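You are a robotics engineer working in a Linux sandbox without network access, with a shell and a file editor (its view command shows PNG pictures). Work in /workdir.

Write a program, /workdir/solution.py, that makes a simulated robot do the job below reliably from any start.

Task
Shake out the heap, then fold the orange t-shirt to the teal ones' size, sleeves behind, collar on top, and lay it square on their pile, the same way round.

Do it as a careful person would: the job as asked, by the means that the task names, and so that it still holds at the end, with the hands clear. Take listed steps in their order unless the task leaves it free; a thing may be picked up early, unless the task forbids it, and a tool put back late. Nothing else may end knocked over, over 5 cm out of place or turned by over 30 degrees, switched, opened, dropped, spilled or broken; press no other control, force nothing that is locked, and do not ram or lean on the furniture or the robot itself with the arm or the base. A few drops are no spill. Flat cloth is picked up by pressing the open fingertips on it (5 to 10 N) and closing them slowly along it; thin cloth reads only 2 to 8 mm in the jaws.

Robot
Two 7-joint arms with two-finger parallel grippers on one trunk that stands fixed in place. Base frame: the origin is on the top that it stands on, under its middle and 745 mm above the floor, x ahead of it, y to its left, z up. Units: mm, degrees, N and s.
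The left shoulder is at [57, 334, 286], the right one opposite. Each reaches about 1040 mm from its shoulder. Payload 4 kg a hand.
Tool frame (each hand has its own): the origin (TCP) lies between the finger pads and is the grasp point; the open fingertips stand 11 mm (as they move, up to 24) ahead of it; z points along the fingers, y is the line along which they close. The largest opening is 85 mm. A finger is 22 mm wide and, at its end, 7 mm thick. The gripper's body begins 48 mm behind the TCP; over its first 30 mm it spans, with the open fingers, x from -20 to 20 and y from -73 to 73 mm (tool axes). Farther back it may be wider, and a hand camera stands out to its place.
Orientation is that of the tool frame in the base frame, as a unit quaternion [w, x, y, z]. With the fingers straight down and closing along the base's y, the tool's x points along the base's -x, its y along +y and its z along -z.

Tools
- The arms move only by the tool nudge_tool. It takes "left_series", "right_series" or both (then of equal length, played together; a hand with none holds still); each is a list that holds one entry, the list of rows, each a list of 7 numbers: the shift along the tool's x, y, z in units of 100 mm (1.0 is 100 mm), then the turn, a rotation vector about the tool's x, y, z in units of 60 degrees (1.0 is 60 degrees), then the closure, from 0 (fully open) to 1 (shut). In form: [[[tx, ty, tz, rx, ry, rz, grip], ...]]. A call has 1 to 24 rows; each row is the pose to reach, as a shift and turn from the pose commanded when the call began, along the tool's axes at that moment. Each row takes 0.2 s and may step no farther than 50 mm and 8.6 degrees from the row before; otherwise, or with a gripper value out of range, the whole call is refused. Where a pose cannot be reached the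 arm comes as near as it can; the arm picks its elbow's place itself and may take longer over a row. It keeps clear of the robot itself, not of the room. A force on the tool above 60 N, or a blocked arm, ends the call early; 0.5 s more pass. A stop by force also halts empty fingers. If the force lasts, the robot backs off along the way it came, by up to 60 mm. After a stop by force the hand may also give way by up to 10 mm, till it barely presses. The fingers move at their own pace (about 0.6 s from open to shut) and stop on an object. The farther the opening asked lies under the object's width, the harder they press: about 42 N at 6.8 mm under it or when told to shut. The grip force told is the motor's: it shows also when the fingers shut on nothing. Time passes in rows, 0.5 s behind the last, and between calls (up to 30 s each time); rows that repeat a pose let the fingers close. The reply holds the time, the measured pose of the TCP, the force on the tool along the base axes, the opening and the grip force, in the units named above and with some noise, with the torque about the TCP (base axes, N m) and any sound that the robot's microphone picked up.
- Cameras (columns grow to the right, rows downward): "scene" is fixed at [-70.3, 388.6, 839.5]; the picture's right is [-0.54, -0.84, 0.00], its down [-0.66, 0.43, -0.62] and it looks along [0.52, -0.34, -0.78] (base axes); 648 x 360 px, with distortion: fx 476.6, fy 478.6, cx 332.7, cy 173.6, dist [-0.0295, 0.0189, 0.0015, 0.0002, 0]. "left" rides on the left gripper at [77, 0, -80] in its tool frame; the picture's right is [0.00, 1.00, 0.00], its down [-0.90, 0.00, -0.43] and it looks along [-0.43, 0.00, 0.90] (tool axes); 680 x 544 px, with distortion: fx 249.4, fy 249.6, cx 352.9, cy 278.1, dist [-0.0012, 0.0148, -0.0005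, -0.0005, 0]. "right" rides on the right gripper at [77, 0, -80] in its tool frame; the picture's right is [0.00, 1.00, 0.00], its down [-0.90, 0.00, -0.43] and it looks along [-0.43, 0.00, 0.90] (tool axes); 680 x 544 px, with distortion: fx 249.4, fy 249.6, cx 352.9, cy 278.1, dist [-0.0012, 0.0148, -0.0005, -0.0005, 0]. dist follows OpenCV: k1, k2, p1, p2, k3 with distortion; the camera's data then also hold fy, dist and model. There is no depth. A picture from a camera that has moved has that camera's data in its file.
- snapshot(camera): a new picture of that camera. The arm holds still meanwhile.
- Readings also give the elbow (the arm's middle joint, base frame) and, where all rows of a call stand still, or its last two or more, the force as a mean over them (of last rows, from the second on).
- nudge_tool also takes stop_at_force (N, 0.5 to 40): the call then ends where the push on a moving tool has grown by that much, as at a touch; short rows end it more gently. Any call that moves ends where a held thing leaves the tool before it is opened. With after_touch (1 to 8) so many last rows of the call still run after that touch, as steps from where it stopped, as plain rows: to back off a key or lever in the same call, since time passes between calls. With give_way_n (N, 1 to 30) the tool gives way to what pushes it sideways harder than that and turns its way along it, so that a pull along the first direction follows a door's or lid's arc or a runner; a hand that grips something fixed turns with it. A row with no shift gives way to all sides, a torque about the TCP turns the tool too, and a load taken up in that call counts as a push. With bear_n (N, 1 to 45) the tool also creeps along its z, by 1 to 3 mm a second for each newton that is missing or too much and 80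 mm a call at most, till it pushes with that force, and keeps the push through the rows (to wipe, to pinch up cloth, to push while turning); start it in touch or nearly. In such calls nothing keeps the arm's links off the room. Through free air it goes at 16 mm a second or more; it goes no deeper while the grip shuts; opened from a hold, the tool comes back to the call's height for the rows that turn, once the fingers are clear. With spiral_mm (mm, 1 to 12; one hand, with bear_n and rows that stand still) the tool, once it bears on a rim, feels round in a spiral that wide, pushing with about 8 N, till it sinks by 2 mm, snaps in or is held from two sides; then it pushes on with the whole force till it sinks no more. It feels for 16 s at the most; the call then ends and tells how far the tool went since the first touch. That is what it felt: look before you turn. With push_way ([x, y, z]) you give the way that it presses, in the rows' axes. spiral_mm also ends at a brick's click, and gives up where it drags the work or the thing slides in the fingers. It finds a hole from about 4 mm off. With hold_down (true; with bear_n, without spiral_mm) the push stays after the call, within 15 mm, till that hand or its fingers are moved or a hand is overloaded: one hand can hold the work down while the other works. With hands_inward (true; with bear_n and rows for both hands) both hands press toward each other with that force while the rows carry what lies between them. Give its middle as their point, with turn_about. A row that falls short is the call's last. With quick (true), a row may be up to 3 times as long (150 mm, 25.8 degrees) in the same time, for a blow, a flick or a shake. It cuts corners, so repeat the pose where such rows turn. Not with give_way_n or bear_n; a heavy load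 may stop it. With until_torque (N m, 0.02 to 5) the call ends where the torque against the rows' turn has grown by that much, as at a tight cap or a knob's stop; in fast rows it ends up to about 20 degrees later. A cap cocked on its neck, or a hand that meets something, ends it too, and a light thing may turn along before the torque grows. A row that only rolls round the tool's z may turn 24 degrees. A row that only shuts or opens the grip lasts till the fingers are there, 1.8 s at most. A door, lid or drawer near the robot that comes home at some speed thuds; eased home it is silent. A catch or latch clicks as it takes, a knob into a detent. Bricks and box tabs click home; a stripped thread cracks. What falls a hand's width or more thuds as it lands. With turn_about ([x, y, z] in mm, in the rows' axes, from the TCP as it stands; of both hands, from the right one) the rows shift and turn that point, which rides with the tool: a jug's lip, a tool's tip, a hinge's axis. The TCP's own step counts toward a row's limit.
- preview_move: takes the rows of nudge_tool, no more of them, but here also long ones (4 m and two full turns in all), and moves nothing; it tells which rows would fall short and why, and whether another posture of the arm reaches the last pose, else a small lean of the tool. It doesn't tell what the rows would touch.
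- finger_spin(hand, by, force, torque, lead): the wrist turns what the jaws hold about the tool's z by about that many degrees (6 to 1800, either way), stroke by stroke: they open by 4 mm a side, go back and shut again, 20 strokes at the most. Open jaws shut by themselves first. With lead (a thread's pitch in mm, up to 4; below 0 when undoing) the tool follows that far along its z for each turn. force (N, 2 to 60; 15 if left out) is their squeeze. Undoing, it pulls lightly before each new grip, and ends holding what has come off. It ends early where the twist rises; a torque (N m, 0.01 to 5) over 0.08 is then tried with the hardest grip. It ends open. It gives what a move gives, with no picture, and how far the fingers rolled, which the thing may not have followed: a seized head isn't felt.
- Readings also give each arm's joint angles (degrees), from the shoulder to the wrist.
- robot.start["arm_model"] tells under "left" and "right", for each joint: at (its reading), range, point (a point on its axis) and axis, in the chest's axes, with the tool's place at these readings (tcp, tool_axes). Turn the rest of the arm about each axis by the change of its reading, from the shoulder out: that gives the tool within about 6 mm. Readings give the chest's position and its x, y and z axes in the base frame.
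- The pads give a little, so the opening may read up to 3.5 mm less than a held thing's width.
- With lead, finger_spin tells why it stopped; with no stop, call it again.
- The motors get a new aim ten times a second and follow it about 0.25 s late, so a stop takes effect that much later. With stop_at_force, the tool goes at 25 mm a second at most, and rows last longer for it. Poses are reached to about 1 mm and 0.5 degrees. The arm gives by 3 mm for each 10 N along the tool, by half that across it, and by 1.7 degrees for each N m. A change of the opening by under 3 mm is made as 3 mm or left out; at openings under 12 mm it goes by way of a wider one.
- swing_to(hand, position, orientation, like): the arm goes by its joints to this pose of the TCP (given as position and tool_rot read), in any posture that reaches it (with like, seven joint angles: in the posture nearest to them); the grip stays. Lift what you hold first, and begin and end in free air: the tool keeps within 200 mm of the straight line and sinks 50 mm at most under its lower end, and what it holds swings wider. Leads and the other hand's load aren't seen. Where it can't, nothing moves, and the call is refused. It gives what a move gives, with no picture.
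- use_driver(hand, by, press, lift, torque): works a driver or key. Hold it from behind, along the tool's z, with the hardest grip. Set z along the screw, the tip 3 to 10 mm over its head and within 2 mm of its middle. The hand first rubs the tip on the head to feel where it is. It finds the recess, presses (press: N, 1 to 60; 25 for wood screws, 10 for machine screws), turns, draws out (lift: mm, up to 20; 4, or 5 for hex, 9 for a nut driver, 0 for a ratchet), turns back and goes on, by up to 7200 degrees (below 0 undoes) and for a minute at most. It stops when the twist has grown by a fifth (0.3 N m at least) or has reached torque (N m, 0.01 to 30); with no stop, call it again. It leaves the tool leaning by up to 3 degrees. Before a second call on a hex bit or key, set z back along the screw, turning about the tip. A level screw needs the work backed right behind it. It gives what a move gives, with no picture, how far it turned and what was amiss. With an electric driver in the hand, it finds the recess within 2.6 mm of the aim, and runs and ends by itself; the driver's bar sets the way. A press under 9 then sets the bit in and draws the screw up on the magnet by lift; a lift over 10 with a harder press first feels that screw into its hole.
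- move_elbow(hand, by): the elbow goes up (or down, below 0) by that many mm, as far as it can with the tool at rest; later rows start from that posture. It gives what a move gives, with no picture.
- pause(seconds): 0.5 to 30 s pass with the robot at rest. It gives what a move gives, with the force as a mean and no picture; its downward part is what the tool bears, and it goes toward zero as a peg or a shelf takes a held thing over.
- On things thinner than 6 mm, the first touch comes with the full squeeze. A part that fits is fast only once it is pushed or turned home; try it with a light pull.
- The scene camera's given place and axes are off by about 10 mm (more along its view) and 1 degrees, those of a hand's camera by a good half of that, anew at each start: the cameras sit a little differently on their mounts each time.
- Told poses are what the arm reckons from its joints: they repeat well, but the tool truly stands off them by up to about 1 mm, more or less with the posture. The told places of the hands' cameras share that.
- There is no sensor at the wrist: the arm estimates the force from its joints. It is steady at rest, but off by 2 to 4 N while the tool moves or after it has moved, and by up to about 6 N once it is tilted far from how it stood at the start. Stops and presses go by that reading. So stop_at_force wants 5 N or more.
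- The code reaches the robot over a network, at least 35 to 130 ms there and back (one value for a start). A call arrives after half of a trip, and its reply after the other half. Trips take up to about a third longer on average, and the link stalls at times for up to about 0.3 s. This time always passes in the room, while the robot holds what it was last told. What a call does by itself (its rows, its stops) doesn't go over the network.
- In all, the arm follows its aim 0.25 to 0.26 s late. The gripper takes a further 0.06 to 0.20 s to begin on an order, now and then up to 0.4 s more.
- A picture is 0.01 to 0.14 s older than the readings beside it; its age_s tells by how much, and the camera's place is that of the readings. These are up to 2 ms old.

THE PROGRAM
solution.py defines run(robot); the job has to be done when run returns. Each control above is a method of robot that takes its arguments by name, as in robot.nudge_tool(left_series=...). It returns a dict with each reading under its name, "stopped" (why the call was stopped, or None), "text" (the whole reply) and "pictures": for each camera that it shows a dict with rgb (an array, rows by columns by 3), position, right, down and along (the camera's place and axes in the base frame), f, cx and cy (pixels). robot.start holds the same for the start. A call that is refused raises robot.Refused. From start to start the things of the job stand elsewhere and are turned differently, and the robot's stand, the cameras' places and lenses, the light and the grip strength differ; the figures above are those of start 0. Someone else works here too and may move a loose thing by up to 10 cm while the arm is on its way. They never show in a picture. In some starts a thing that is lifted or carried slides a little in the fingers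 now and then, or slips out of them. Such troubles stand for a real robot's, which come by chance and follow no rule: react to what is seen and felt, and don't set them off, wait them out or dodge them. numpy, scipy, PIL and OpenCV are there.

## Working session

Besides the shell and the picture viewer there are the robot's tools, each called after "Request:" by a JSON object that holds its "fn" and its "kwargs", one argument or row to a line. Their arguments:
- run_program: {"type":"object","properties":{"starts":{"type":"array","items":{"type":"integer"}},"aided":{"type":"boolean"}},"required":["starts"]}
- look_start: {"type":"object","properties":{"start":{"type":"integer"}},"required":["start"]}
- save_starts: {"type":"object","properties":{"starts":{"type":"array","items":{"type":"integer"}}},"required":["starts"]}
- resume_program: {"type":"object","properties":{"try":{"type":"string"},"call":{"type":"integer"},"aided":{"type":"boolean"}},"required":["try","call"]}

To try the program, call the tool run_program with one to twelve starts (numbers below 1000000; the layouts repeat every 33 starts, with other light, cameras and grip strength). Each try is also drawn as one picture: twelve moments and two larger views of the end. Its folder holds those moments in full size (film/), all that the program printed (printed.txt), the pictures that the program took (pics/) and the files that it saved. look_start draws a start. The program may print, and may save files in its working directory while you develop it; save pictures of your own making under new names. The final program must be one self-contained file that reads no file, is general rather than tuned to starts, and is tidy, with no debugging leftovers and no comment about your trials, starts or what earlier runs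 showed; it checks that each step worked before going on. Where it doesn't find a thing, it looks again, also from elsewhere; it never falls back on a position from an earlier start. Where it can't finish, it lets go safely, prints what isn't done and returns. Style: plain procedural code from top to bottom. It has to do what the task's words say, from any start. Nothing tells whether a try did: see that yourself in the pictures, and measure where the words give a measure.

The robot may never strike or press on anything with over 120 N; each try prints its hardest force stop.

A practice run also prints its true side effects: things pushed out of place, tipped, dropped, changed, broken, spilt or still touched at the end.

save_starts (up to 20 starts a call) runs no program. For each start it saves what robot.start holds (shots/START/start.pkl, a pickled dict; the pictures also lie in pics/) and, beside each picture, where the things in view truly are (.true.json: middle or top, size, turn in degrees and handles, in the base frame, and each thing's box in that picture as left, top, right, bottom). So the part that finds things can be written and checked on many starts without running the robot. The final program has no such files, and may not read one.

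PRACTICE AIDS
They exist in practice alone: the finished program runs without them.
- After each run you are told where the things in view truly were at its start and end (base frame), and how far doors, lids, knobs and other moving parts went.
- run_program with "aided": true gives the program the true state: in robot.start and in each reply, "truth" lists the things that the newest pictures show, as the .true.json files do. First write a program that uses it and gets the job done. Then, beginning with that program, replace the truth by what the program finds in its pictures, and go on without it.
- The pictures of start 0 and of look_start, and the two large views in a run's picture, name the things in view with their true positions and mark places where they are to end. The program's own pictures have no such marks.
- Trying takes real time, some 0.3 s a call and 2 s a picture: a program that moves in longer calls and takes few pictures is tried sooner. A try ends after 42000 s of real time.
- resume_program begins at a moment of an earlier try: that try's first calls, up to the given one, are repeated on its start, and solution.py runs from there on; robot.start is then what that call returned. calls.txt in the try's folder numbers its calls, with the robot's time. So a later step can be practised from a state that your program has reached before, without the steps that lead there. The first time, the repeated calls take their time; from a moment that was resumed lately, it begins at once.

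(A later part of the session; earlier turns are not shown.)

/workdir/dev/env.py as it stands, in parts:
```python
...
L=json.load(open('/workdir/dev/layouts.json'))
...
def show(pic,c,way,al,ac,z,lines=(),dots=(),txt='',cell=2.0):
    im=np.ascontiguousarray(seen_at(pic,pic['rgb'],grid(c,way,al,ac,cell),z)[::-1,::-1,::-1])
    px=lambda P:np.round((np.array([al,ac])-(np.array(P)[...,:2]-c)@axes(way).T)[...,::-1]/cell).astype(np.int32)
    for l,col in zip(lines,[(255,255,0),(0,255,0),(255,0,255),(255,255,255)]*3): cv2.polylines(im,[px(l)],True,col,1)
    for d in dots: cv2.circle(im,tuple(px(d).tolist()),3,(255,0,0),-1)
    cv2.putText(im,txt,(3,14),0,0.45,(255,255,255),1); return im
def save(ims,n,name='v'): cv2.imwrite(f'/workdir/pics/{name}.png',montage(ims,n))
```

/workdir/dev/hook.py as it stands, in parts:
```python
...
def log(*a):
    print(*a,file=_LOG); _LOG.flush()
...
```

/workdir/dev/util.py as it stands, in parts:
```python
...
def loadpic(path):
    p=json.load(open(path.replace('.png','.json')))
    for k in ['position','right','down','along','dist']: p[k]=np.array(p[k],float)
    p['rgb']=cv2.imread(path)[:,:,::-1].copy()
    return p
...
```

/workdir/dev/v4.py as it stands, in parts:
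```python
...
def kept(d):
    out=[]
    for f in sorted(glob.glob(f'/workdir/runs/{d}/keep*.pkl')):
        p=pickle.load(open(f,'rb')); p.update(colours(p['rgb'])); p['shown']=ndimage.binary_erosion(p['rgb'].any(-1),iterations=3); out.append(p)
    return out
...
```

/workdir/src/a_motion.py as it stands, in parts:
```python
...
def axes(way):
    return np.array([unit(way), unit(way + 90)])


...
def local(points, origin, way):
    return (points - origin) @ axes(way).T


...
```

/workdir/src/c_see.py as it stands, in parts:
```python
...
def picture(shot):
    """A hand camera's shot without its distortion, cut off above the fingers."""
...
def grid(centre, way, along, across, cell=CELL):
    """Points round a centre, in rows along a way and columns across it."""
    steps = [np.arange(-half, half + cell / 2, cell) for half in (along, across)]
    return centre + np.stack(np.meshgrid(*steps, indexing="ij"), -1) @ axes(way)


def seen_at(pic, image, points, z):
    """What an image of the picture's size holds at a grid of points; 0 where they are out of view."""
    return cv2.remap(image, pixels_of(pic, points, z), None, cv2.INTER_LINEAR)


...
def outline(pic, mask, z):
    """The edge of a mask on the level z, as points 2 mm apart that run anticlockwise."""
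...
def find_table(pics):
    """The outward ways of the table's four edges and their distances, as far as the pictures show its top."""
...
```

```bash
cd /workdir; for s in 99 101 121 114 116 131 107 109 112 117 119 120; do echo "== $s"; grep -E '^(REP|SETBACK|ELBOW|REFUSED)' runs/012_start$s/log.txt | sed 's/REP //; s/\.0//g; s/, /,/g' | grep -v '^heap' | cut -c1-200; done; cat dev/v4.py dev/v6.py
```

```text
== 99
0 [0,0,90,(40,4),(14,50),-1]
shake open 0.6 top 38
flat open 0.93 top 30 tall 429 collar 11 neck 3 [162,161,161,197,151] [163,162,162,199,157]
left open 0.74 top 33 tall 435 collar 12 neck 2 [86,90,93,95,97] [162,161,161,197,157]
right open 0.52 top 40 tall 432 collar 14 neck -1 [87,89,92,94,96] [78,83,89,91,96]
half open 0.27 top 38 tall 211 [187,183,185,187,188]
pile open 0.28 top 84 tall 228 [192,201,189,181,180] off [4,5] -2.8 true [[-78,103],[-99,-81],[106,-82],[116,91],[-99,18]]
back open 0.28 top 84 tall 225 [193,200,188,181,180] off [1,3] -1.6 true [[-78,103],[-97,-82],[106,-81],[116,92],[-97,16]]
== 101
2 [20,0,90,(60,-6),(18,60),-1]
shake open 0.5 top 26
flat open 0.89 top 35 tall 414 collar 16 neck -0 [158,162,162,184,153] [160,162,164,194,148]
left open 0.75 top 32 tall 434 collar 15 neck 4 [82,92,95,95,96] [161,162,163,204,154]
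right open 0.57 top 31 tall 433 collar 17 neck 4 [83,91,94,95,96] [99,98,105,107,111]
notdone
half open 0.28 top 54 tall 217 [205,211,216,221,206]
notdone
SETBACK the shirt does not lie at full length
half open 0.28 top 54 tall 217 [204,211,215,220,205]
notdone
pile open 0.29 top 83 tall 238 [193,218,207,196,190] off [24,-4] 1.7 true [[-87,-97],[123,-94],[146,76],[-49,104],[-60,6]]
notdone
back open 0.29 top 83 tall 238 [196,215,205,198,194] off [26,-13] 2.9 true [[-87,-96],[123,-95],[147,76],[-49,104],[-61,6]]
== 121
22 [0,20,105,(60,-6),(14,50),-1]
shake open 0.53 top 43
flat open 0.88 top 36 tall 405 collar 8 neck 8 [152,155,156,183,150] [155,156,154,168,154]
left open 0.69 top 36 tall 404 collar 5 neck 11 [86,87,81,85,101] [140,146,148,166,152]
notdone
SETBACK the shirt does not lie at full length
right open 0.69 top 36 tall 403 collar 7 neck 7 [87,87,80,82,97] [139,145,149,167,154]
notdone
half open 0.37 top 42 tall 265 [164,257,254,224,159]
notdone
SETBACK the shirt does not lie at full length
half open 0.37 top 42 tall 264 [167,255,254,224,158]
notdone
SETBACK a hand has caught nothing
pile open 0.37 top 41 tall 256 [170,258,252,223,159] off [236,-236] 49 true [[105,-169],[186,-382],[343,-324],[276,-78],[329,-160]]
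notdone
back open 0.28 top 51 tall 185 [170,187,191,192,182] off [133,-214] -5 true [[47,-123],[72,-322],[232,-276],[195,-40],[199,-124]]
== 114
15 [20,20,90,(40,4),(10,45),1]
ELBOW [[300,200,370,180,0,0,85],[300,-200,370,180,0,0,85]]
ELBOW [[300,200,340,180,0,0,85],[300,-200,340,180,0,0,85]]
== 116
17 [0,0,105,(40,4),(18,60),-1]
shake open 0.52 top 31
flat open 0.79 top 35 tall 393 collar 13 neck 23 [145,153,162,170,172] [140,150,148,162,153]
left open 0.67 top 43 tall 387 collar 13 neck 22 [68,86,82,141,115] [154,165,160,168,163]
notdone
right open 0.53 top 45 tall 390 collar 14 neck 4 [72,86,83,131,108] [89,92,87,147,110]
notdone
half open 0.34 top 57 tall 234 [188,247,285,256,155]
notdone
SETBACK the shirt does not lie at full length
half open 0.34 top 57 tall 234 [180,247,287,259,160]
notdone
pile open 0.32 top 97 tall 270 [145,209,199,215,123] off [5,5] -13.5 true [[-114,88],[-50,-96],[115,-68],[102,97],[-107,3]]
notdone
== 131
32 [20,0,105,(60,-6),(14,50),-1]
shake open 0.56 top 37
flat open 0.9 top 31 tall 424 collar 15 neck -2 [155,158,160,201,144] [158,157,157,200,149]
left open 0.77 top 29 tall 440 collar 16 neck -3 [82,94,101,109,117] [171,168,166,203,165]
notdone
right open 0.56 top 31 tall 437 collar 18 neck -2 [81,94,102,108,118] [89,96,95,98,105]
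half open 0.29 top 36 tall 220 [200,204,211,214,204]
notdone
SETBACK the shirt does not lie at full length
half open 0.29 top 36 tall 219 [199,205,212,213,206]
notdone
pile open 0.3 top 80 tall 226 [214,215,206,197,196] off [3,1] -2.1 true [[-96,-104],[103,-92],[107,97],[-75,107],[-100,2]]
back open 0.3 top 80 tall 226 [213,213,203,197,195] off [-2,-3] -0.4 true [[-95,-104],[104,-90],[107,98],[-75,107],[-101,3]]
== 107
8 [0,20,90,(60,-6),(10,45),1]
shake open 0.59 top 35
flat open 0.9 top 33 tall 431 collar 18 neck -0 [159,164,165,188,139] [160,161,159,181,156]
left open 0.73 top 32 tall 433 collar 18 neck 1 [83,92,95,95,97] [166,165,161,180,160]
right open 0.52 top 32 tall 439 collar 20 neck -0 [85,91,95,96,99] [84,84,89,86,92]
half open 0.28 top 37 tall 236 [186,182,188,186,189]
pile open 0.3 top 83 tall 228 [206,205,198,192,188] off [-3,-4] 0.2 true [[-98,-113],[104,-95],[102,83],[-100,98],[-111,-9]]
== 109
10 [20,20,75,(60,-6),(14,50),-1]
shake open 0.53 top 27
flat open 0.92 top 31 tall 434 collar 22 neck 4 [158,159,163,189,141] [156,160,160,192,157]
left open 0.75 top 40 tall 432 collar 20 neck 1 [85,91,96,96,98] [162,166,164,201,166]
right open 0.55 top 36 tall 434 collar 19 neck -0 [85,91,93,95,98] [91,96,97,101,104]
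half open 0.28 top 37 tall 218 [190,187,192,195,196]
pile open 0.29 top 80 tall 237 [186,195,192,192,192] off [-0,-2] 2.4 true [[-92,-95],[111,-90],[114,96],[-97,87],[-100,1]]
== 112
13 [0,0,75,(60,-6),(18,60),1]
shake open 0.59 top 37
flat open 0.88 top 28 tall 404 collar 17 neck 1 [155,160,165,197,144] [159,157,159,190,165]
left open 0.73 top 37 tall 411 collar 16 neck 1 [82,93,97,100,96] [168,166,163,190,174]
right open 0.51 top 38 tall 423 collar 18 neck 0 [81,93,98,102,97] [76,81,84,84,88]
half open 0.28 top 47 tall 234 [184,182,183,180,178]
pile open 0.29 top 84 tall 230 [198,199,192,184,182] off [-0,-1] -0.5 true [[-101,-104],[110,-86],[112,87],[-87,96],[-104,-4]]
== 117
18 [20,0,90,(10,15),(14,50),-1]
shake open 0.56 top 29
flat open 0.87 top 29 tall 403 collar 18 neck 5 [161,163,165,197,141] [160,159,157,194,165]
left open 0.71 top 45 tall 402 collar 17 neck 3 [84,89,92,92,97] [164,162,161,199,174]
right open 0.52 top 44 tall 408 collar 18 neck 1 [80,90,91,93,99] [94,95,95,97,102]
half open 0.27 top 43 tall 213 [184,184,188,192,195]
pile open 0.28 top 81 tall 218 [207,205,191,185,186] off [6,4] -3.7 true [[-68,105],[-93,-88],[108,-88],[116,87],[-89,22]]
== 119
20 [0,0,90,(60,-6),(10,45),-1]
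shake open 0.52 top 34
flat open 0.86 top 29 tall 397 collar 18 neck -6 [159,160,160,181,169] [157,161,164,191,167]
left open 0.7 top 35 tall 404 collar 17 neck -5 [78,92,100,101,108] [160,164,165,187,169]
right open 0.5 top 35 tall 421 collar 17 neck -3 [75,96,102,102,109] [77,83,85,84,85]
half open 0.27 top 49 tall 216 [193,194,190,185,185]
pile open 0.29 top 86 tall 237 [191,200,197,190,185] off [-0,-6] 1.7 true [[-83,90],[-96,-93],[109,-91],[116,89],[-96,-6]]
== 120
21 [0,20,90,(10,15),(14,50),1]
shake open 0.62 top 24
flat open 0.91 top 29 tall 428 collar 8 neck -9 [162,162,160,183,166] [157,165,168,209,167]
left open 0.74 top 32 tall 431 collar 10 neck -9 [84,93,96,95,92] [161,166,167,208,169]
right open 0.52 top 32 tall 433 collar 12 neck -1 [83,92,99,99,101] [79,83,87,87,93]
half open 0.29 top 40 tall 253 [180,178,179,179,180]
pile open 0.32 top 85 tall 254 [204,207,196,187,184] off [2,-5] 0.6 true [[-108,98],[-92,-109],[124,-85],[104,89],[-117,-13]]
exec(open('/workdir/dev/env.py').read())
import pickle
def kept(d):
    out=[]
    for f in sorted(glob.glob(f'/workdir/runs/{d}/keep*.pkl')):
        p=pickle.load(open(f,'rb')); p.update(colours(p['rgb'])); p['shown']=ndimage.binary_erosion(p['rgb'].any(-1),iterations=3); out.append(p)
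    return out
def tile(p,txt,cell=1.6,half=(230,230)):
    t=p['truth']['orange']; c=np.array(t['centre'][:2]); f=p['truth']['folded']
    if length(c-f['centre'][:2])<80:
        c,w=np.array(f['centre'][:2]),f['yaw']-90; box=c+np.array([(114.5,94.5),(114.5,-94.5),(-114.5,-94.5),(-114.5,94.5)])@axes(w)
        return show(p,c,w,half[0]*.7,half[1]*.7,55,[box],txt=txt,cell=cell*.7)
    try: e=outline(p,p['orange'],4); c=(e.max(0)+e.min(0))/2
    except Setback: pass
    return show(p,c,0,*half,4,txt=txt+' %.2f'%t['lies_open'],cell=cell)
if __name__=='__main__' and sys.argv[0].endswith('v4.py'):
    run=sys.argv[1]; rows=[[tile(p,s,2.0) for p in kept(f'{run}_start{s}')] for s in sys.argv[2:]]
    save([cv2.resize(m,(231,231)) for r in rows for m in r],7)
exec(open('/workdir/dev/v4.py').read())
ims=[]
for a in sys.argv[2:]:
    s,i=a.split(':'); p=kept(f'{sys.argv[1]}_start{s}')[int(i)]; t=p['truth']['orange']; hem=np.array(t['own_corners'])[:2,:2].mean(0); n=np.array(t['neck'][:2]); f=p['truth']['folded']
    if length(np.array(t['centre'][:2])-f['centre'][:2])<80: ims.append(tile(p,a,1.0,(200,200))); continue
    w=heading(n-hem); ims.append(show(p,n-unit(w)*90,w,160,160,12,dots=np.array(t['own_corners']+[t['neck']]),txt=a+' top %d'%t['top_z'],cell=0.8))
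save([cv2.resize(m,(401,401)) for m in ims],4)
```

```bash
cd /workdir && export OMP_NUM_THREADS=1; python3 dev/v6.py 012 99:-1 101:-1 116:-1 131:-1 107:-1 109:-1 112:-1 117:-1 119:-1 120:-1
```

```text
(no output)
```

View /workdir/pics/v.png

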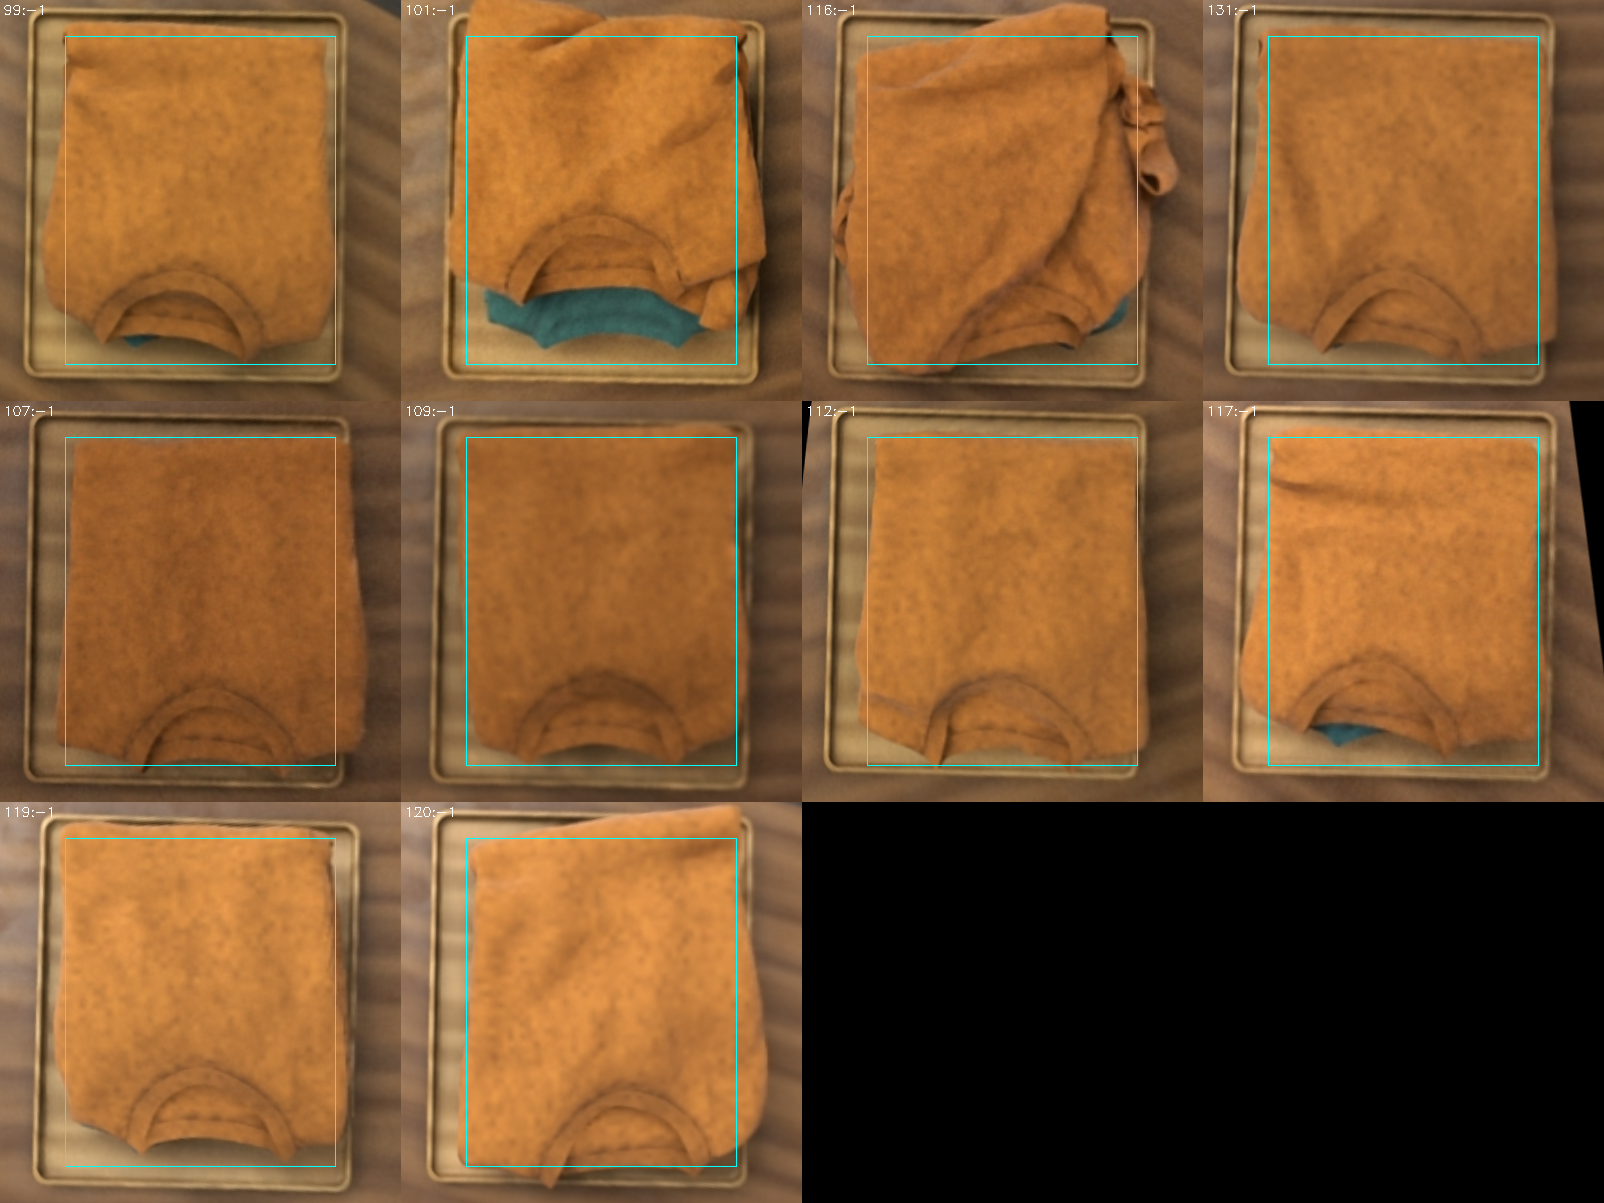

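View /workdir/runs/012_start114/film.png

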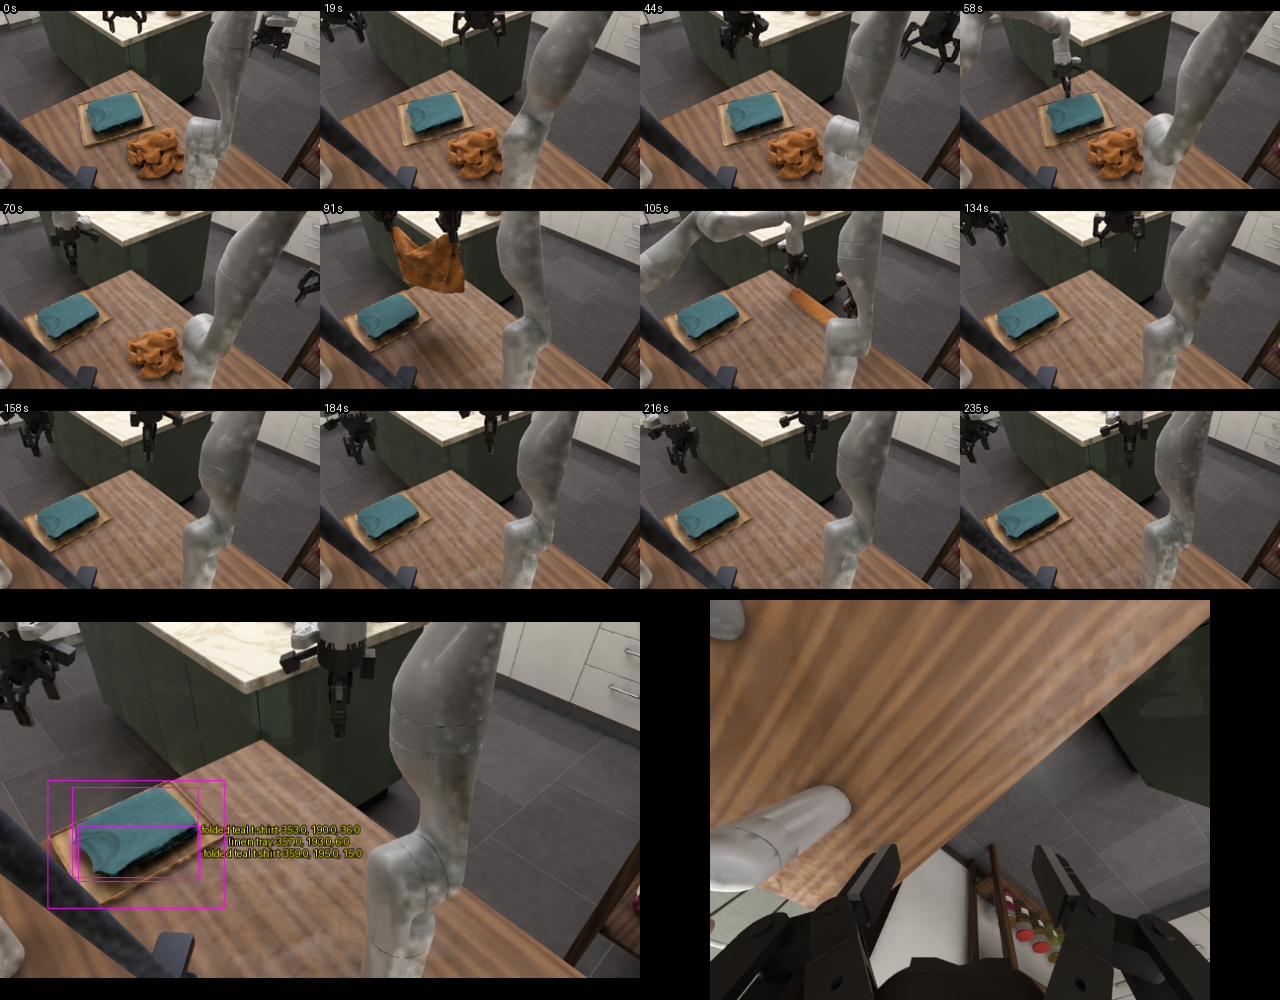

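```bash
cd /workdir && awk '/STEP shake/{f=1} f' runs/012_start114/log.txt | grep -v -E 'TRUTH|preview' | sed -E 's/ sw [0-9]+ j \[[^]]*\]//g; s/, /,/g; s/ real [0-9]+//' | head -18 | cut -c1-220
```

```text
STEP shake
37 nudge_tool t=70.2 | [352,105,252,114,7,-2] g 72.4 F [0,-1,1] | [156,-618,287,150,5,-16] g 72.0 F [0,2,-3]
38 swing_to t=73.4 | [351,104,253,114,7,-2] g 72.4 F [0,-2,1] | [156,-619,287,150,5,-16] g 72.4 F [-1,1,-3]
39 nudge_tool t=75.2 | [295,3,176,183,2,5] g 58.4 F [0,-1,0] | [180,-468,195,199,14,-22] g 58.4 F [-2,1,0]
40 swing_to t=78.1 | [295,2,177,183,2,5] g 58.4 F [0,-1,-1] | [179,-468,195,199,14,-22] g 58.4 F [-2,1,0]
41 nudge_tool t=79.9 | [239,-98,101,253,1,11] g 45.2 F [-2,-1,1] | [181,-290,102,245,19,1] g 44.8 F [0,1,-2]
42 swing_to t=82.3 | [239,-97,101,253,1,11] g 45.2 F [-2,0,-2] | [181,-290,102,245,19,1] g 44.8 F [0,1,-2]
43 swing_to t=84.6 | [238,-97,101,253,1,11] g 45.2 F [-2,0,-2] | [183,-291,101,245,18,2] g 44.8 F [-1,3,-2]
47 nudge_tool t=88.4 | [240,-99,3,254,3,11] g 6.0 F [0,0,5] | [176,-291,7,234,17,22] g 7.2 F [-2,4,20]
48 nudge_tool t=91.3 | [424,116,372,254,1,-1] g 5.2 F [0,-1,0] | [356,-118,370,253,11,9] g 6.8 F [0,0,-2]
49 nudge_tool t=95.0 | [441,176,358,254,2,-1] g 5.2 F [-3,-4,-1] | [338,-180,357,253,14,8] g 6.8 F [1,6,-2] !! ["stopped in row 9 (right hand): the force on the tool changed by as much as was asked; the commanded pose no
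51 nudge_tool t=99.5 | [437,164,320,254,1,-1] g 5.2 F [-1,0,0] | [342,-164,320,254,7,8] g 6.8 F [1,3,0]
53 nudge_tool t=101.4 | [396,56,304,223,0,0] g 5.2 F [-2,1,0] | [141,-184,306,223,18,23] g 6.4 F [1,3,0]
54 nudge_tool t=104.0 | [608,-169,53,223,-8,2] g 5.2 F [-2,-3,1] | [351,-413,57,223,6,1] g 6.4 F [-2,2,-2]
55 nudge_tool t=105.0 | [609,-169,56,223,-8,2] g 30.0 F [0,-2,0] | [352,-412,59,223,6,1] g 30.4 F [-2,0,-2]
56 nudge_tool t=106.4 | [620,-167,173,223,-14,4] g 30.0 F [-1,0,-2] | [351,-428,177,223,7,-2] g 30.4 F [-2,2,0]
57 nudge_tool t=108.4 | [568,-51,242,230,-8,4] g 48.4 F [1,-1,-1] | [374,-355,247,223,13,-1] g 48.0 F [-2,0,-1]
58 nudge_tool t=109.6 | [516,67,311,238,-4,2] g 67.2 F [-1,0,-1] | [385,-280,319,223,14,2] g 67.2 F [0,2,-2]
```

```bash
cd /workdir && cat > dev/t2.py <<'E'
exec(open('/workdir/dev/env.py').read())
ims=[]
for d in sys.argv[1:]:
    fs=sorted(glob.glob(f'/workdir/runs/{d}/pics/*t.png'))[:9]; P=[picture(loadpic(f)) for f in fs]
    w,e=find_table(P); print(d,w[0],e,e[0]+e[2],e[1]+e[3],L[str(int(d.split('start')[1])%33)]['front'])
    g=grid(np.array([200.,50]),w[0],560,720,4); st=np.array([np.where(seen_at(p,np.uint8(p['shown']),g,0)[...,None]>0,seen_at(p,p['rgb'],g,0),np.nan) for p in P])
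    im=np.ascontiguousarray(np.nan_to_num(np.nanmedian(st,0)).astype(np.uint8)[::-1,::-1,::-1])
    c=np.array([(e[0],e[1]),(-e[2],e[1]),(-e[2],-e[3]),(e[0],-e[3])])@axes(w[0])
    cv2.polylines(im,[np.round((np.array([560,720])-local(c,np.array([200.,50]),w[0]))[:,::-1]/4).astype(np.int32)],True,(0,255,0),1); cv2.putText(im,d,(3,14),0,.45,(255,255,255),1); ims.append(im)
save(ims,4)
E
export OMP_NUM_THREADS=1; python3 -W ignore dev/t2.py 012_start114 012_start121 012_start101 012_start116
```

```text
012_start114 -45.0 [540. 520. 260. 555.] 800.0 1075.0 570.0
012_start121 -46.0 [435. 520. 345. 560.] 780.0 1080.0 445.0
012_start101 -44.0 [495. 570. 310. 525.] 805.0 1095.0 490.0
012_start116 -45.0 [545. 675. 270. 435.] 815.0 1110.0 545.0
```

View /workdir/pics/v.png

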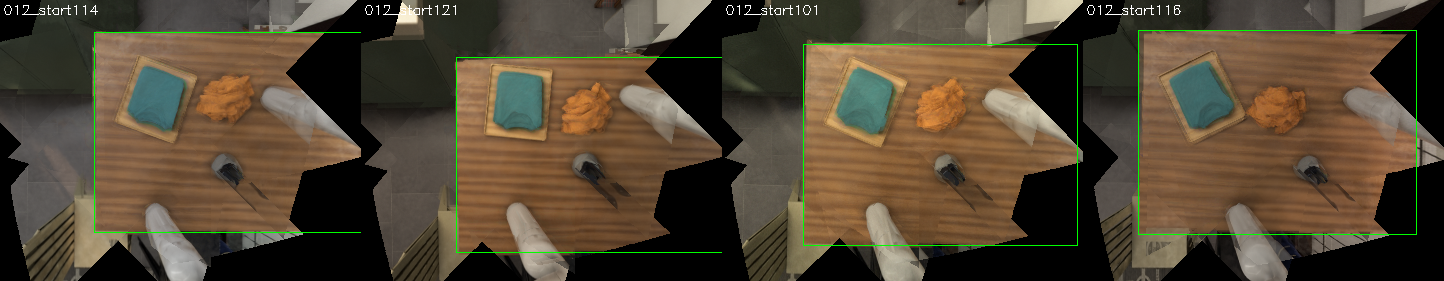

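```bash
cd /workdir
export OMP_NUM_THREADS=1; cat > dev/v8.py <<'E'
exec(open('/workdir/dev/v4.py').read())
# usage: RUN cols start:index ... ; tiles turned so that the neck is up
ims=[]; K={}
for a in sys.argv[3:]:
    s,ii=a.split(':'); K[s]=K.get(s) or kept(f'{sys.argv[1]}_start{s}')
    for i in ii.split(','):
        p=K[s][int(i)]; t=p['truth']['orange']; e=outline(p,p['orange'],4); w=L[str(int(s)%33)]['a']; q=local(e,0,w); c=(q.max(0)+q.min(0))/2@axes(w); h=max(np.ptp(q,axis=0).max()/2+20,150)
        ims.append(cv2.resize(show(p,c,w,h,h,4,dots=np.array(t['own_corners']),txt=f'{s}:{i} %.2f'%t['lies_open'],cell=h/130),(260,260)))
save(ims,int(sys.argv[2]))
E
python3 dev/v8.py 012 6 116:0,1,2,3,4,5 121:0,1,2,3,4,5 101:0,1,2,3,4,5 120:0,1,2,3,4,5 119:0,1,2,3,4,5; for s in 99 101 121 114 116 131 107 109 112 117 119 120; do echo -n "$s "; awk '/STEP shake/{f=1} f' runs/012_start$s/log.txt | awk '/snapshot/{g++} g>=2 && /nudge/' | head -3 | sed -E 's/ sw [0-9]+ j \[[^]]*\]//g; s/, /,/g; s/ real [0-9]+//; s/[0-9]+ nudge_tool t=[0-9.]+//' | cut -c1-112 | sed -n '1p;3p' | tr '\n' ' '; echo; done
```

```text
99  | [205,174,7,78,-2,-13] g 7.6 F [-7,-2,19] | [172,-26,5,79,-3,-10] g 4.4 F [1,0,13]  | [476,179,355,64,2,-3] g 3.9 F [-1,-3,0] | [301,-180,353,65,17,7] g 3.9 F [-1,1,1] !! ["stopped in row 10 (lef 
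101  | [202,-53,3,273,-1,14] g 6.3 F [-2,3,6] | [205,-254,6,260,4,23] g 3.9 F [2,0,20]  | [444,190,353,251,2,-1] g 5.1 F [-3,-2,0] | [335,-191,352,254,14,11] g 3.6 F [0,4,2] !! ["stopped in row 10 (r 
121  | [161,-64,4,270,0,13] g 7.2 F [-1,0,6] | [162,-257,7,244,12,24] g 6.8 F [-2,4,18]  | [430,169,358,252,3,-1] g 6.8 F [0,-3,0] | [349,-168,359,255,12,10] g 6.0 F [0,4,-1] !! ["stopped in row 7 (ri 
114  | [240,-99,3,254,3,11] g 6.0 F [0,0,5] | [176,-291,7,234,17,22] g 7.2 F [-2,4,20]  | [441,176,358,254,2,-1] g 5.2 F [-3,-4,-1] | [338,-180,357,253,14,8] g 6.8 F [1,6,-2] !! ["stopped in row 9 (r 
116  | [316,-5,5,67,3,9] g 7.2 F [-1,0,8] | [214,-176,4,248,3,8] g 5.2 F [1,0,11]  | [459,182,355,69,0,0] g 6.8 F [0,-2,1] | [321,-181,354,249,16,9] g 4.4 F [2,1,0] !! ["stopped in row 9 (right  
131  | [240,175,7,245,-3,-9] g 8.2 F [0,1,15] | [140,-6,4,230,-5,-7] g 5.9 F [0,-2,9]  | [473,193,351,246,2,-2] g 7.6 F [-1,-4,-1] | [306,-193,353,247,16,10] g 5.3 F [0,1,-1] !! ["stopped in row 10  
107  | [347,-93,4,149,-8,5] g 6.5 F [0,-1,4] | [522,-202,5,145,9,-7] g 4.8 F [0,2,11]  | [398,214,350,87,8,-3] g 6.1 F [3,-5,-1] | [380,-214,350,87,10,5] g 4.4 F [0,4,1] 
109  | [161,180,7,122,8,-12] g 5.2 F [2,-1,24] | [283,18,4,125,3,-6] g 4.0 F [1,-1,7]  | [407,198,354,85,8,-6] g 4.8 F [-2,-3,1] | [373,-194,355,85,10,4] g 4.0 F [-1,4,0] !! ["stopped in row 9 (left 
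112  | [299,140,5,154,-6,3] g 6.7 F [1,-3,9] | [480,49,5,150,9,-6] g 4.8 F [1,1,6]  | [390,218,350,90,9,-4] g 6.1 F [0,-6,-1] | [391,-220,349,91,9,4] g 4.5 F [-1,3,-2] 
117  | [199,133,5,148,4,-2] g 7.2 F [-1,-2,13] | [379,35,5,148,8,-6] g 5.2 F [0,0,6]  | [399,212,350,87,9,-5] g 6.4 F [-2,-5,0] | [379,-211,351,87,10,4] g 4.4 F [1,6,0] 
119  | [170,105,6,133,1,-2] g 7.1 F [-2,-2,12] | [314,-39,4,132,4,-6] g 4.4 F [3,-1,10]  | [425,194,355,80,5,-4] g 6.7 F [0,-2,-1] | [354,-194,354,80,12,6] g 4.0 F [-1,2,0] !! ["stopped in row 10 (lef 
120  | [408,-55,3,122,-9,14] g 4.3 F [1,0,5] | [513,-232,4,299,3,-6] g 4.1 F [-1,1,6]  | [400,211,350,87,8,-3] g 4.1 F [0,-4,0] | [382,-209,351,268,10,4] g 4.1 F [-2,3,-2] !! ["stopped in row 10 (ri 
```

View /workdir/pics/v.png

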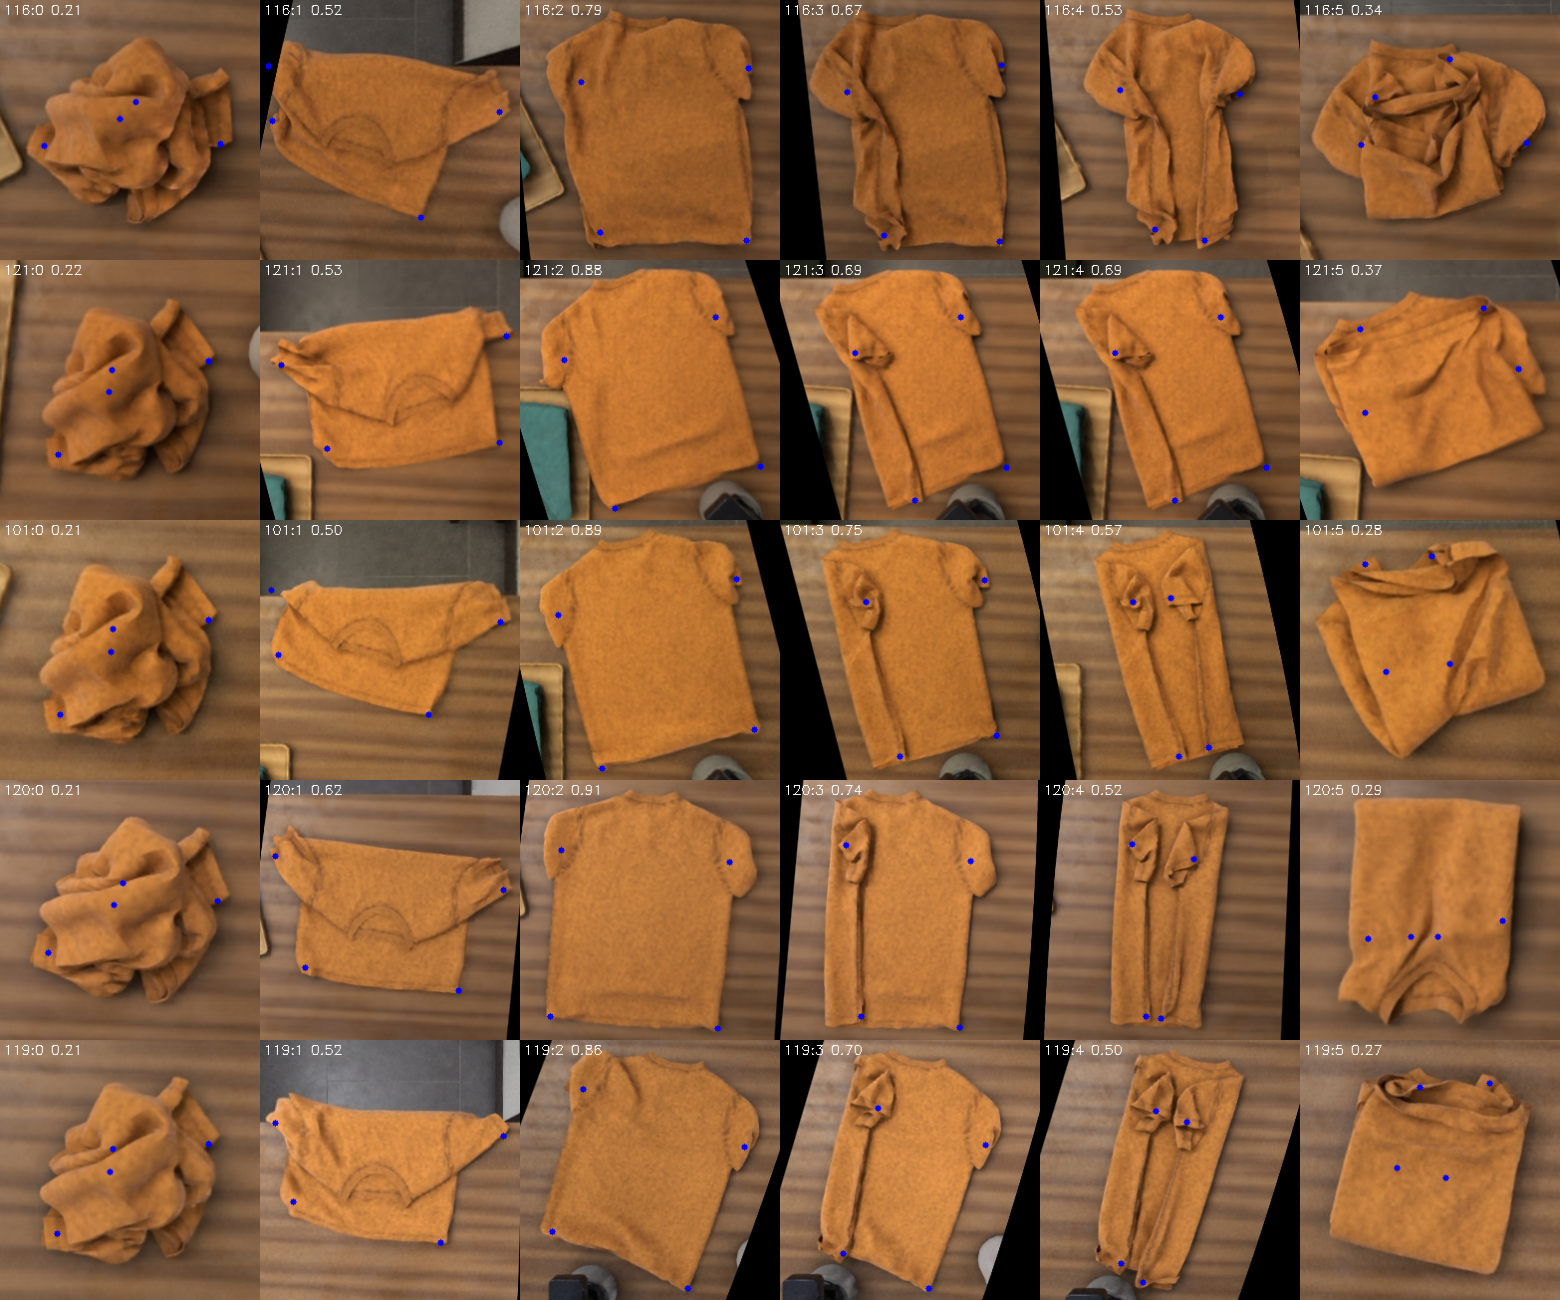

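```bash
cd /workdir
cat > dev/g.py <<'E'
import sys,re
# usage: RUN step nth starts... : the calls from the pinch to the release
run,step,nth=sys.argv[1],sys.argv[2],int(sys.argv[3])
for s in sys.argv[4:]:
    parts=[p for p in open(f'/workdir/runs/{run}_start{s}/log.txt').read().split('STEP ')[1:] if p.startswith(step)]
    if len(parts)<=nth: continue
    out=[]
    for l in parts[nth].split('\n'):
        m=re.findall(r'\| (\[.*?\]) g ([\d.]+) F (\[.*?\])',l)
        if m and min(float(x[1]) for x in m)<20: out.append(' '.join(f'{p}g{g}f{eval(F)[2]}' for p,g,F in m).replace(', ',',')+(' !!'+l.split('!!')[1][:70] if '!!' in l else ''))
    print(s,' > '.join([out[0],out[-1]] if out else []))
E
python3 dev/g.py 012 half 0 99 101 131 109 117 119 107 112 120; echo; python3 dev/g.py 012 pile 0 99 131 109 117 119 107 112 120; grep TRUTH runs/012_start107/log.txt | tail -1 | cut -c1-1500
```

```text
99 [206,256,6,184,19,1]g3.2f20 [109,172,6,219,-9,-8]g6.4f11 > [436,-27,33,219,19,-20]g3.2f0 [330,-104,32,219,-3,-16]g6.0f-1
101 [132,72,3,236,-3,-3]g6.0f10 [62,-50,8,154,26,-11]g3.9f30 > [445,-120,32,238,14,-14]g5.1f-1 [362,-241,33,59,23,-16]g3.9f2
131 [204,274,6,189,20,3]g4.3f25 [106,182,5,222,-10,-9]g4.0f8 > [463,-3,31,224,20,-13]g3.6f0 [360,-93,31,224,0,-15]g4.0f1
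109 [102,64,3,267,2,2]g3.6f12 [85,-73,4,74,3,-2]g6.4f12 > [467,5,33,262,27,-9]g3.2f2 [438,-134,32,81,20,-6]g3.2f0
117 [109,67,4,260,1,1]g7.5f12 [82,-64,4,73,4,-2]g5.6f17 > [426,53,32,267,19,-5]g7.2f1 [439,-81,32,87,27,-3]g3.6f-2
119 [92,-1,8,223,21,20]g4.8f20 [47,-103,5,118,1,5]g7.6f17 > [390,-79,32,257,26,-7]g4.8f0 [375,-196,31,76,6,-9]g4.0f-2
107 [605,-153,4,272,-2,4]g6.1f5 [597,-309,4,83,-1,-1]g4.1f10 > [219,-112,23,252,-5,8]g3.7f0 [195,-269,23,84,16,12]g2.0f1
112 [520,88,4,270,0,0]g5.6f7 [530,-59,4,91,-1,0]g6.7f6 > [130,87,25,251,0,-1]g5.1f1 [121,-65,23,91,2,-4]g4.0f-1
120 [632,-94,4,80,-1,-1]g4.3f6 [619,-250,4,81,-2,-11]g5.1f8 > [239,-52,24,98,-16,12]g4.1f-1 [222,-213,24,84,8,5]g5.1f1

99 [346,98,7,218,-4,-2]g8.7f10 [229,13,8,223,-13,-12]g6.0f12 > [651,275,61,231,17,-8]g8.1f-1 [557,164,63,230,4,-18]g5.5f0
131 [365,125,7,220,-4,-3]g7.3f7 [241,27,8,220,-13,-11]g7.9f12 > [606,321,65,224,21,-14]g6.9f0 [491,212,66,224,8,-14]g6.9f0
109 [308,34,7,258,-1,-3]g7.2f10 [282,-110,7,78,-1,-4]g7.6f11 > [375,382,60,266,33,2]g6.8f2 [367,233,62,87,19,-1]g7.2f0
117 [296,66,7,264,-1,-2]g8.5f8 [282,-73,7,85,-1,-2]g8.8f10 > [353,457,63,299,31,15]g7.5f3 [421,331,64,119,3,-12]g7.2f1
119 [266,-33,6,264,1,17]g6.7f7 [234,-178,7,264,0,7]g6.1f17 > [372,427,61,271,32,4]g6.7f1 [375,273,64,271,15,-6]g5.7f-1
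107 [393,-136,7,267,-1,2]g8.5f8 [380,-281,7,260,-2,-13]g8.5f12 > [530,208,66,266,31,-3]g8.2f-1 [518,60,68,266,8,-5]g7.1f1
112 [296,79,7,271,0,3]g8.8f10 [291,-57,8,257,-3,-15]g8.3f10 > [467,440,61,249,28,-4]g8.0f1 [416,311,61,250,8,-13]g7.7f-1
120 [406,-80,7,265,0,-1]g6.5f9 [395,-217,7,85,0,-2]g8.4f11 > [614,291,65,285,25,4]g4.9f0 [651,157,64,106,-8,-8]g7.3f2
141 snapshot right TRUTH [{"name": "orange t-shirt", "centre": [445.0, 137.0, 62.0], "corners": [[331.0, 38.0, 47.0], [534.0, 42.0, 66.0], [545.0, 220.0, 71.0], [344.0, 249.0, 53.0]], "top_z": 83.0, "own_corners": [[384.0, 117.0, 53.0], [380.0, 177.0, 52.0], [417.0, 208.0, 60.0], [399.0, 76.0, 62.0]], "lies_open": 0.3, "neck": [326.0, 143.0, 48.0]}, {"name": "folded teal t-shirt", "centre": [437.0, 144.0, 36.0], "size": [189.0, 229.0, 21.0], "yaw": 86.0, "tilt": 0, "foot_top_z": [26.0, 47.0]}, {"name": "folded teal t-shirt", "centre": [439.0, 156.0, 15.0], "size": [189.0, 229.0, 21.0], "yaw": 84.0, "tilt": 0, "foot_top_z": [3.0, 27.0]}, {"name": "linen tray", "centre": [439.0, 149.0, 6.0], "size": [250.0, 290.0, 12.0], "yaw": 85.0, "tilt": 0, "foot_top_z": [0.0, 12.0]}]
```

```bash
cd /workdir && cat > dev/l.sh <<'E'
#!/bin/sh
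# usage: l.sh RUN_startN step lines [skip]
awk "/STEP $2/{f=1} f" /workdir/runs/$1/log.txt | sed -E 's/TRUTH.*//; s/ j \[[^]]*\]//g; s/, /,/g; s/ real [0-9]+//; s/nudge_tool/n/' | tail -n +${4:-1} | head -$3 | cut -c1-${5:-230}
E
chmod +x dev/l.sh; dev/l.sh 012_start101 half 24; for s in 99 101 121 114 116 131 107 109 112 117 119 120; do echo "$s short-previews $(grep preview runs/012_start$s/log.txt | grep -c short) reach $(grep -c 'out of reach' runs/012_start$s/log.txt) swings $(grep -c swing_to runs/012_start$s/log.txt) real $(grep -o 'real [0-9]*' runs/012_start$s/log.txt | tail -1)"; done
```

```text
STEP half
115 n t=206.3 | [213,33,253,117,4,-10] g 72.3 F [0,1,-1] sw 14 | [380,-191,286,112,9,5] g 72.0 F [-2,-1,0] sw 7
116 swing_to t=209.2 | [213,34,253,117,4,-10] g 72.3 F [0,1,-2] sw 1 | [380,-191,286,112,9,5] g 72.0 F [-2,-1,0] sw 7
117 n t=210.6 | [187,96,177,177,6,-12] g 58.5 F [-2,0,-1] sw 12 | [225,-162,194,98,15,10] g 58.8 F [0,1,2] sw 4
118 swing_to t=213.5 | [189,96,177,177,5,-12] g 58.5 F [-1,2,0] sw 1 | [225,-162,194,98,16,9] g 58.8 F [0,0,1] sw 4
119 n t=215.1 | [131,76,100,237,1,-6] g 45.3 F [0,0,0] sw 12 | [61,-57,101,98,14,-6] g 44.7 F [-2,1,2] sw 0
120 swing_to t=217.6 | [132,75,100,237,0,-6] g 45.3 F [-2,1,0] sw 1 | [62,-57,101,98,14,-6] g 44.7 F [-2,2,2] sw 0
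121 preview_move every row is in reach
122 snapshot left 
123 snapshot right 
124 n t=223.1 | [132,72,3,236,-3,-3] g 6.0 F [2,-2,10] sw 1 | [62,-50,8,154,26,-11] g 3.9 F [5,1,30] sw 25
125 n t=228.5 | [445,-120,32,238,14,-14] g 5.1 F [-2,-1,-1] sw 2 | [362,-241,33,59,23,-16] g 3.9 F [0,2,2] sw 17
126 n t=229.6 | [446,-119,33,238,13,-14] g 30.3 F [-1,2,-2] sw 2 | [362,-241,35,59,23,-15] g 30.0 F [0,0,0] sw 17
127 n t=231.0 | [459,-129,145,238,6,-12] g 30.3 F [0,0,-1] sw 0 | [379,-253,146,58,23,-13] g 30.0 F [-1,1,1] sw 16
128 n t=232.6 | [416,-66,197,238,5,-7] g 48.3 F [-3,1,-1] sw 0 | [416,-356,224,59,16,-6] g 48.9 F [-2,0,0] sw 16
129 swing_to t=235.0 | [416,-65,196,238,5,-7] g 48.3 F [-2,1,-1] sw 0 | [416,-357,224,59,16,-6] g 48.9 F [-2,-1,0] sw 1
130 n t=236.1 | [348,-101,248,238,2,-3] g 66.3 F [0,1,-2] sw 2 | [478,-361,302,59,8,-3] g 66.9 F [-1,-1,2] sw 0
131 n t=237.4 | [331,-171,299,238,0,0] g 85.2 F [-2,1,0] sw 2 | [489,-330,380,60,0,0] g 84.9 F [0,1,1] sw 1
132 snapshot left 
REP half open 0.28 top 54.0 tall 217 [205.0,211.0,216.0,221.0,206.0]
REP notdone
STEP half
SETBACK the shirt does not lie at full length
133 n t=238.6 | [332,-171,302,238,0,0] g 85.2 F [-1,1,0] sw 2 | [490,-329,383,60,0,0] g 84.9 F [1,0,1] sw 1
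99 short-previews 0 reach 0 swings 17 real real 5300
101 short-previews 0 reach 0 swings 27 real real 5798
121 short-previews 0 reach 0 swings 23 real real 4794
114 short-previews 0 reach 0 swings 25 real real 2562
116 short-previews 0 reach 0 swings 21 real real 5189
131 short-previews 0 reach 0 swings 19 real real 5343
107 short-previews 0 reach 0 swings 24 real real 5098
109 short-previews 0 reach 0 swings 20 real real 5202
112 short-previews 0 reach 0 swings 18 real real 5182
117 short-previews 0 reach 0 swings 15 real real 5215
119 short-previews 0 reach 0 swings 14 real real 5313
120 short-previews 0 reach 0 swings 20 real real 5162
```

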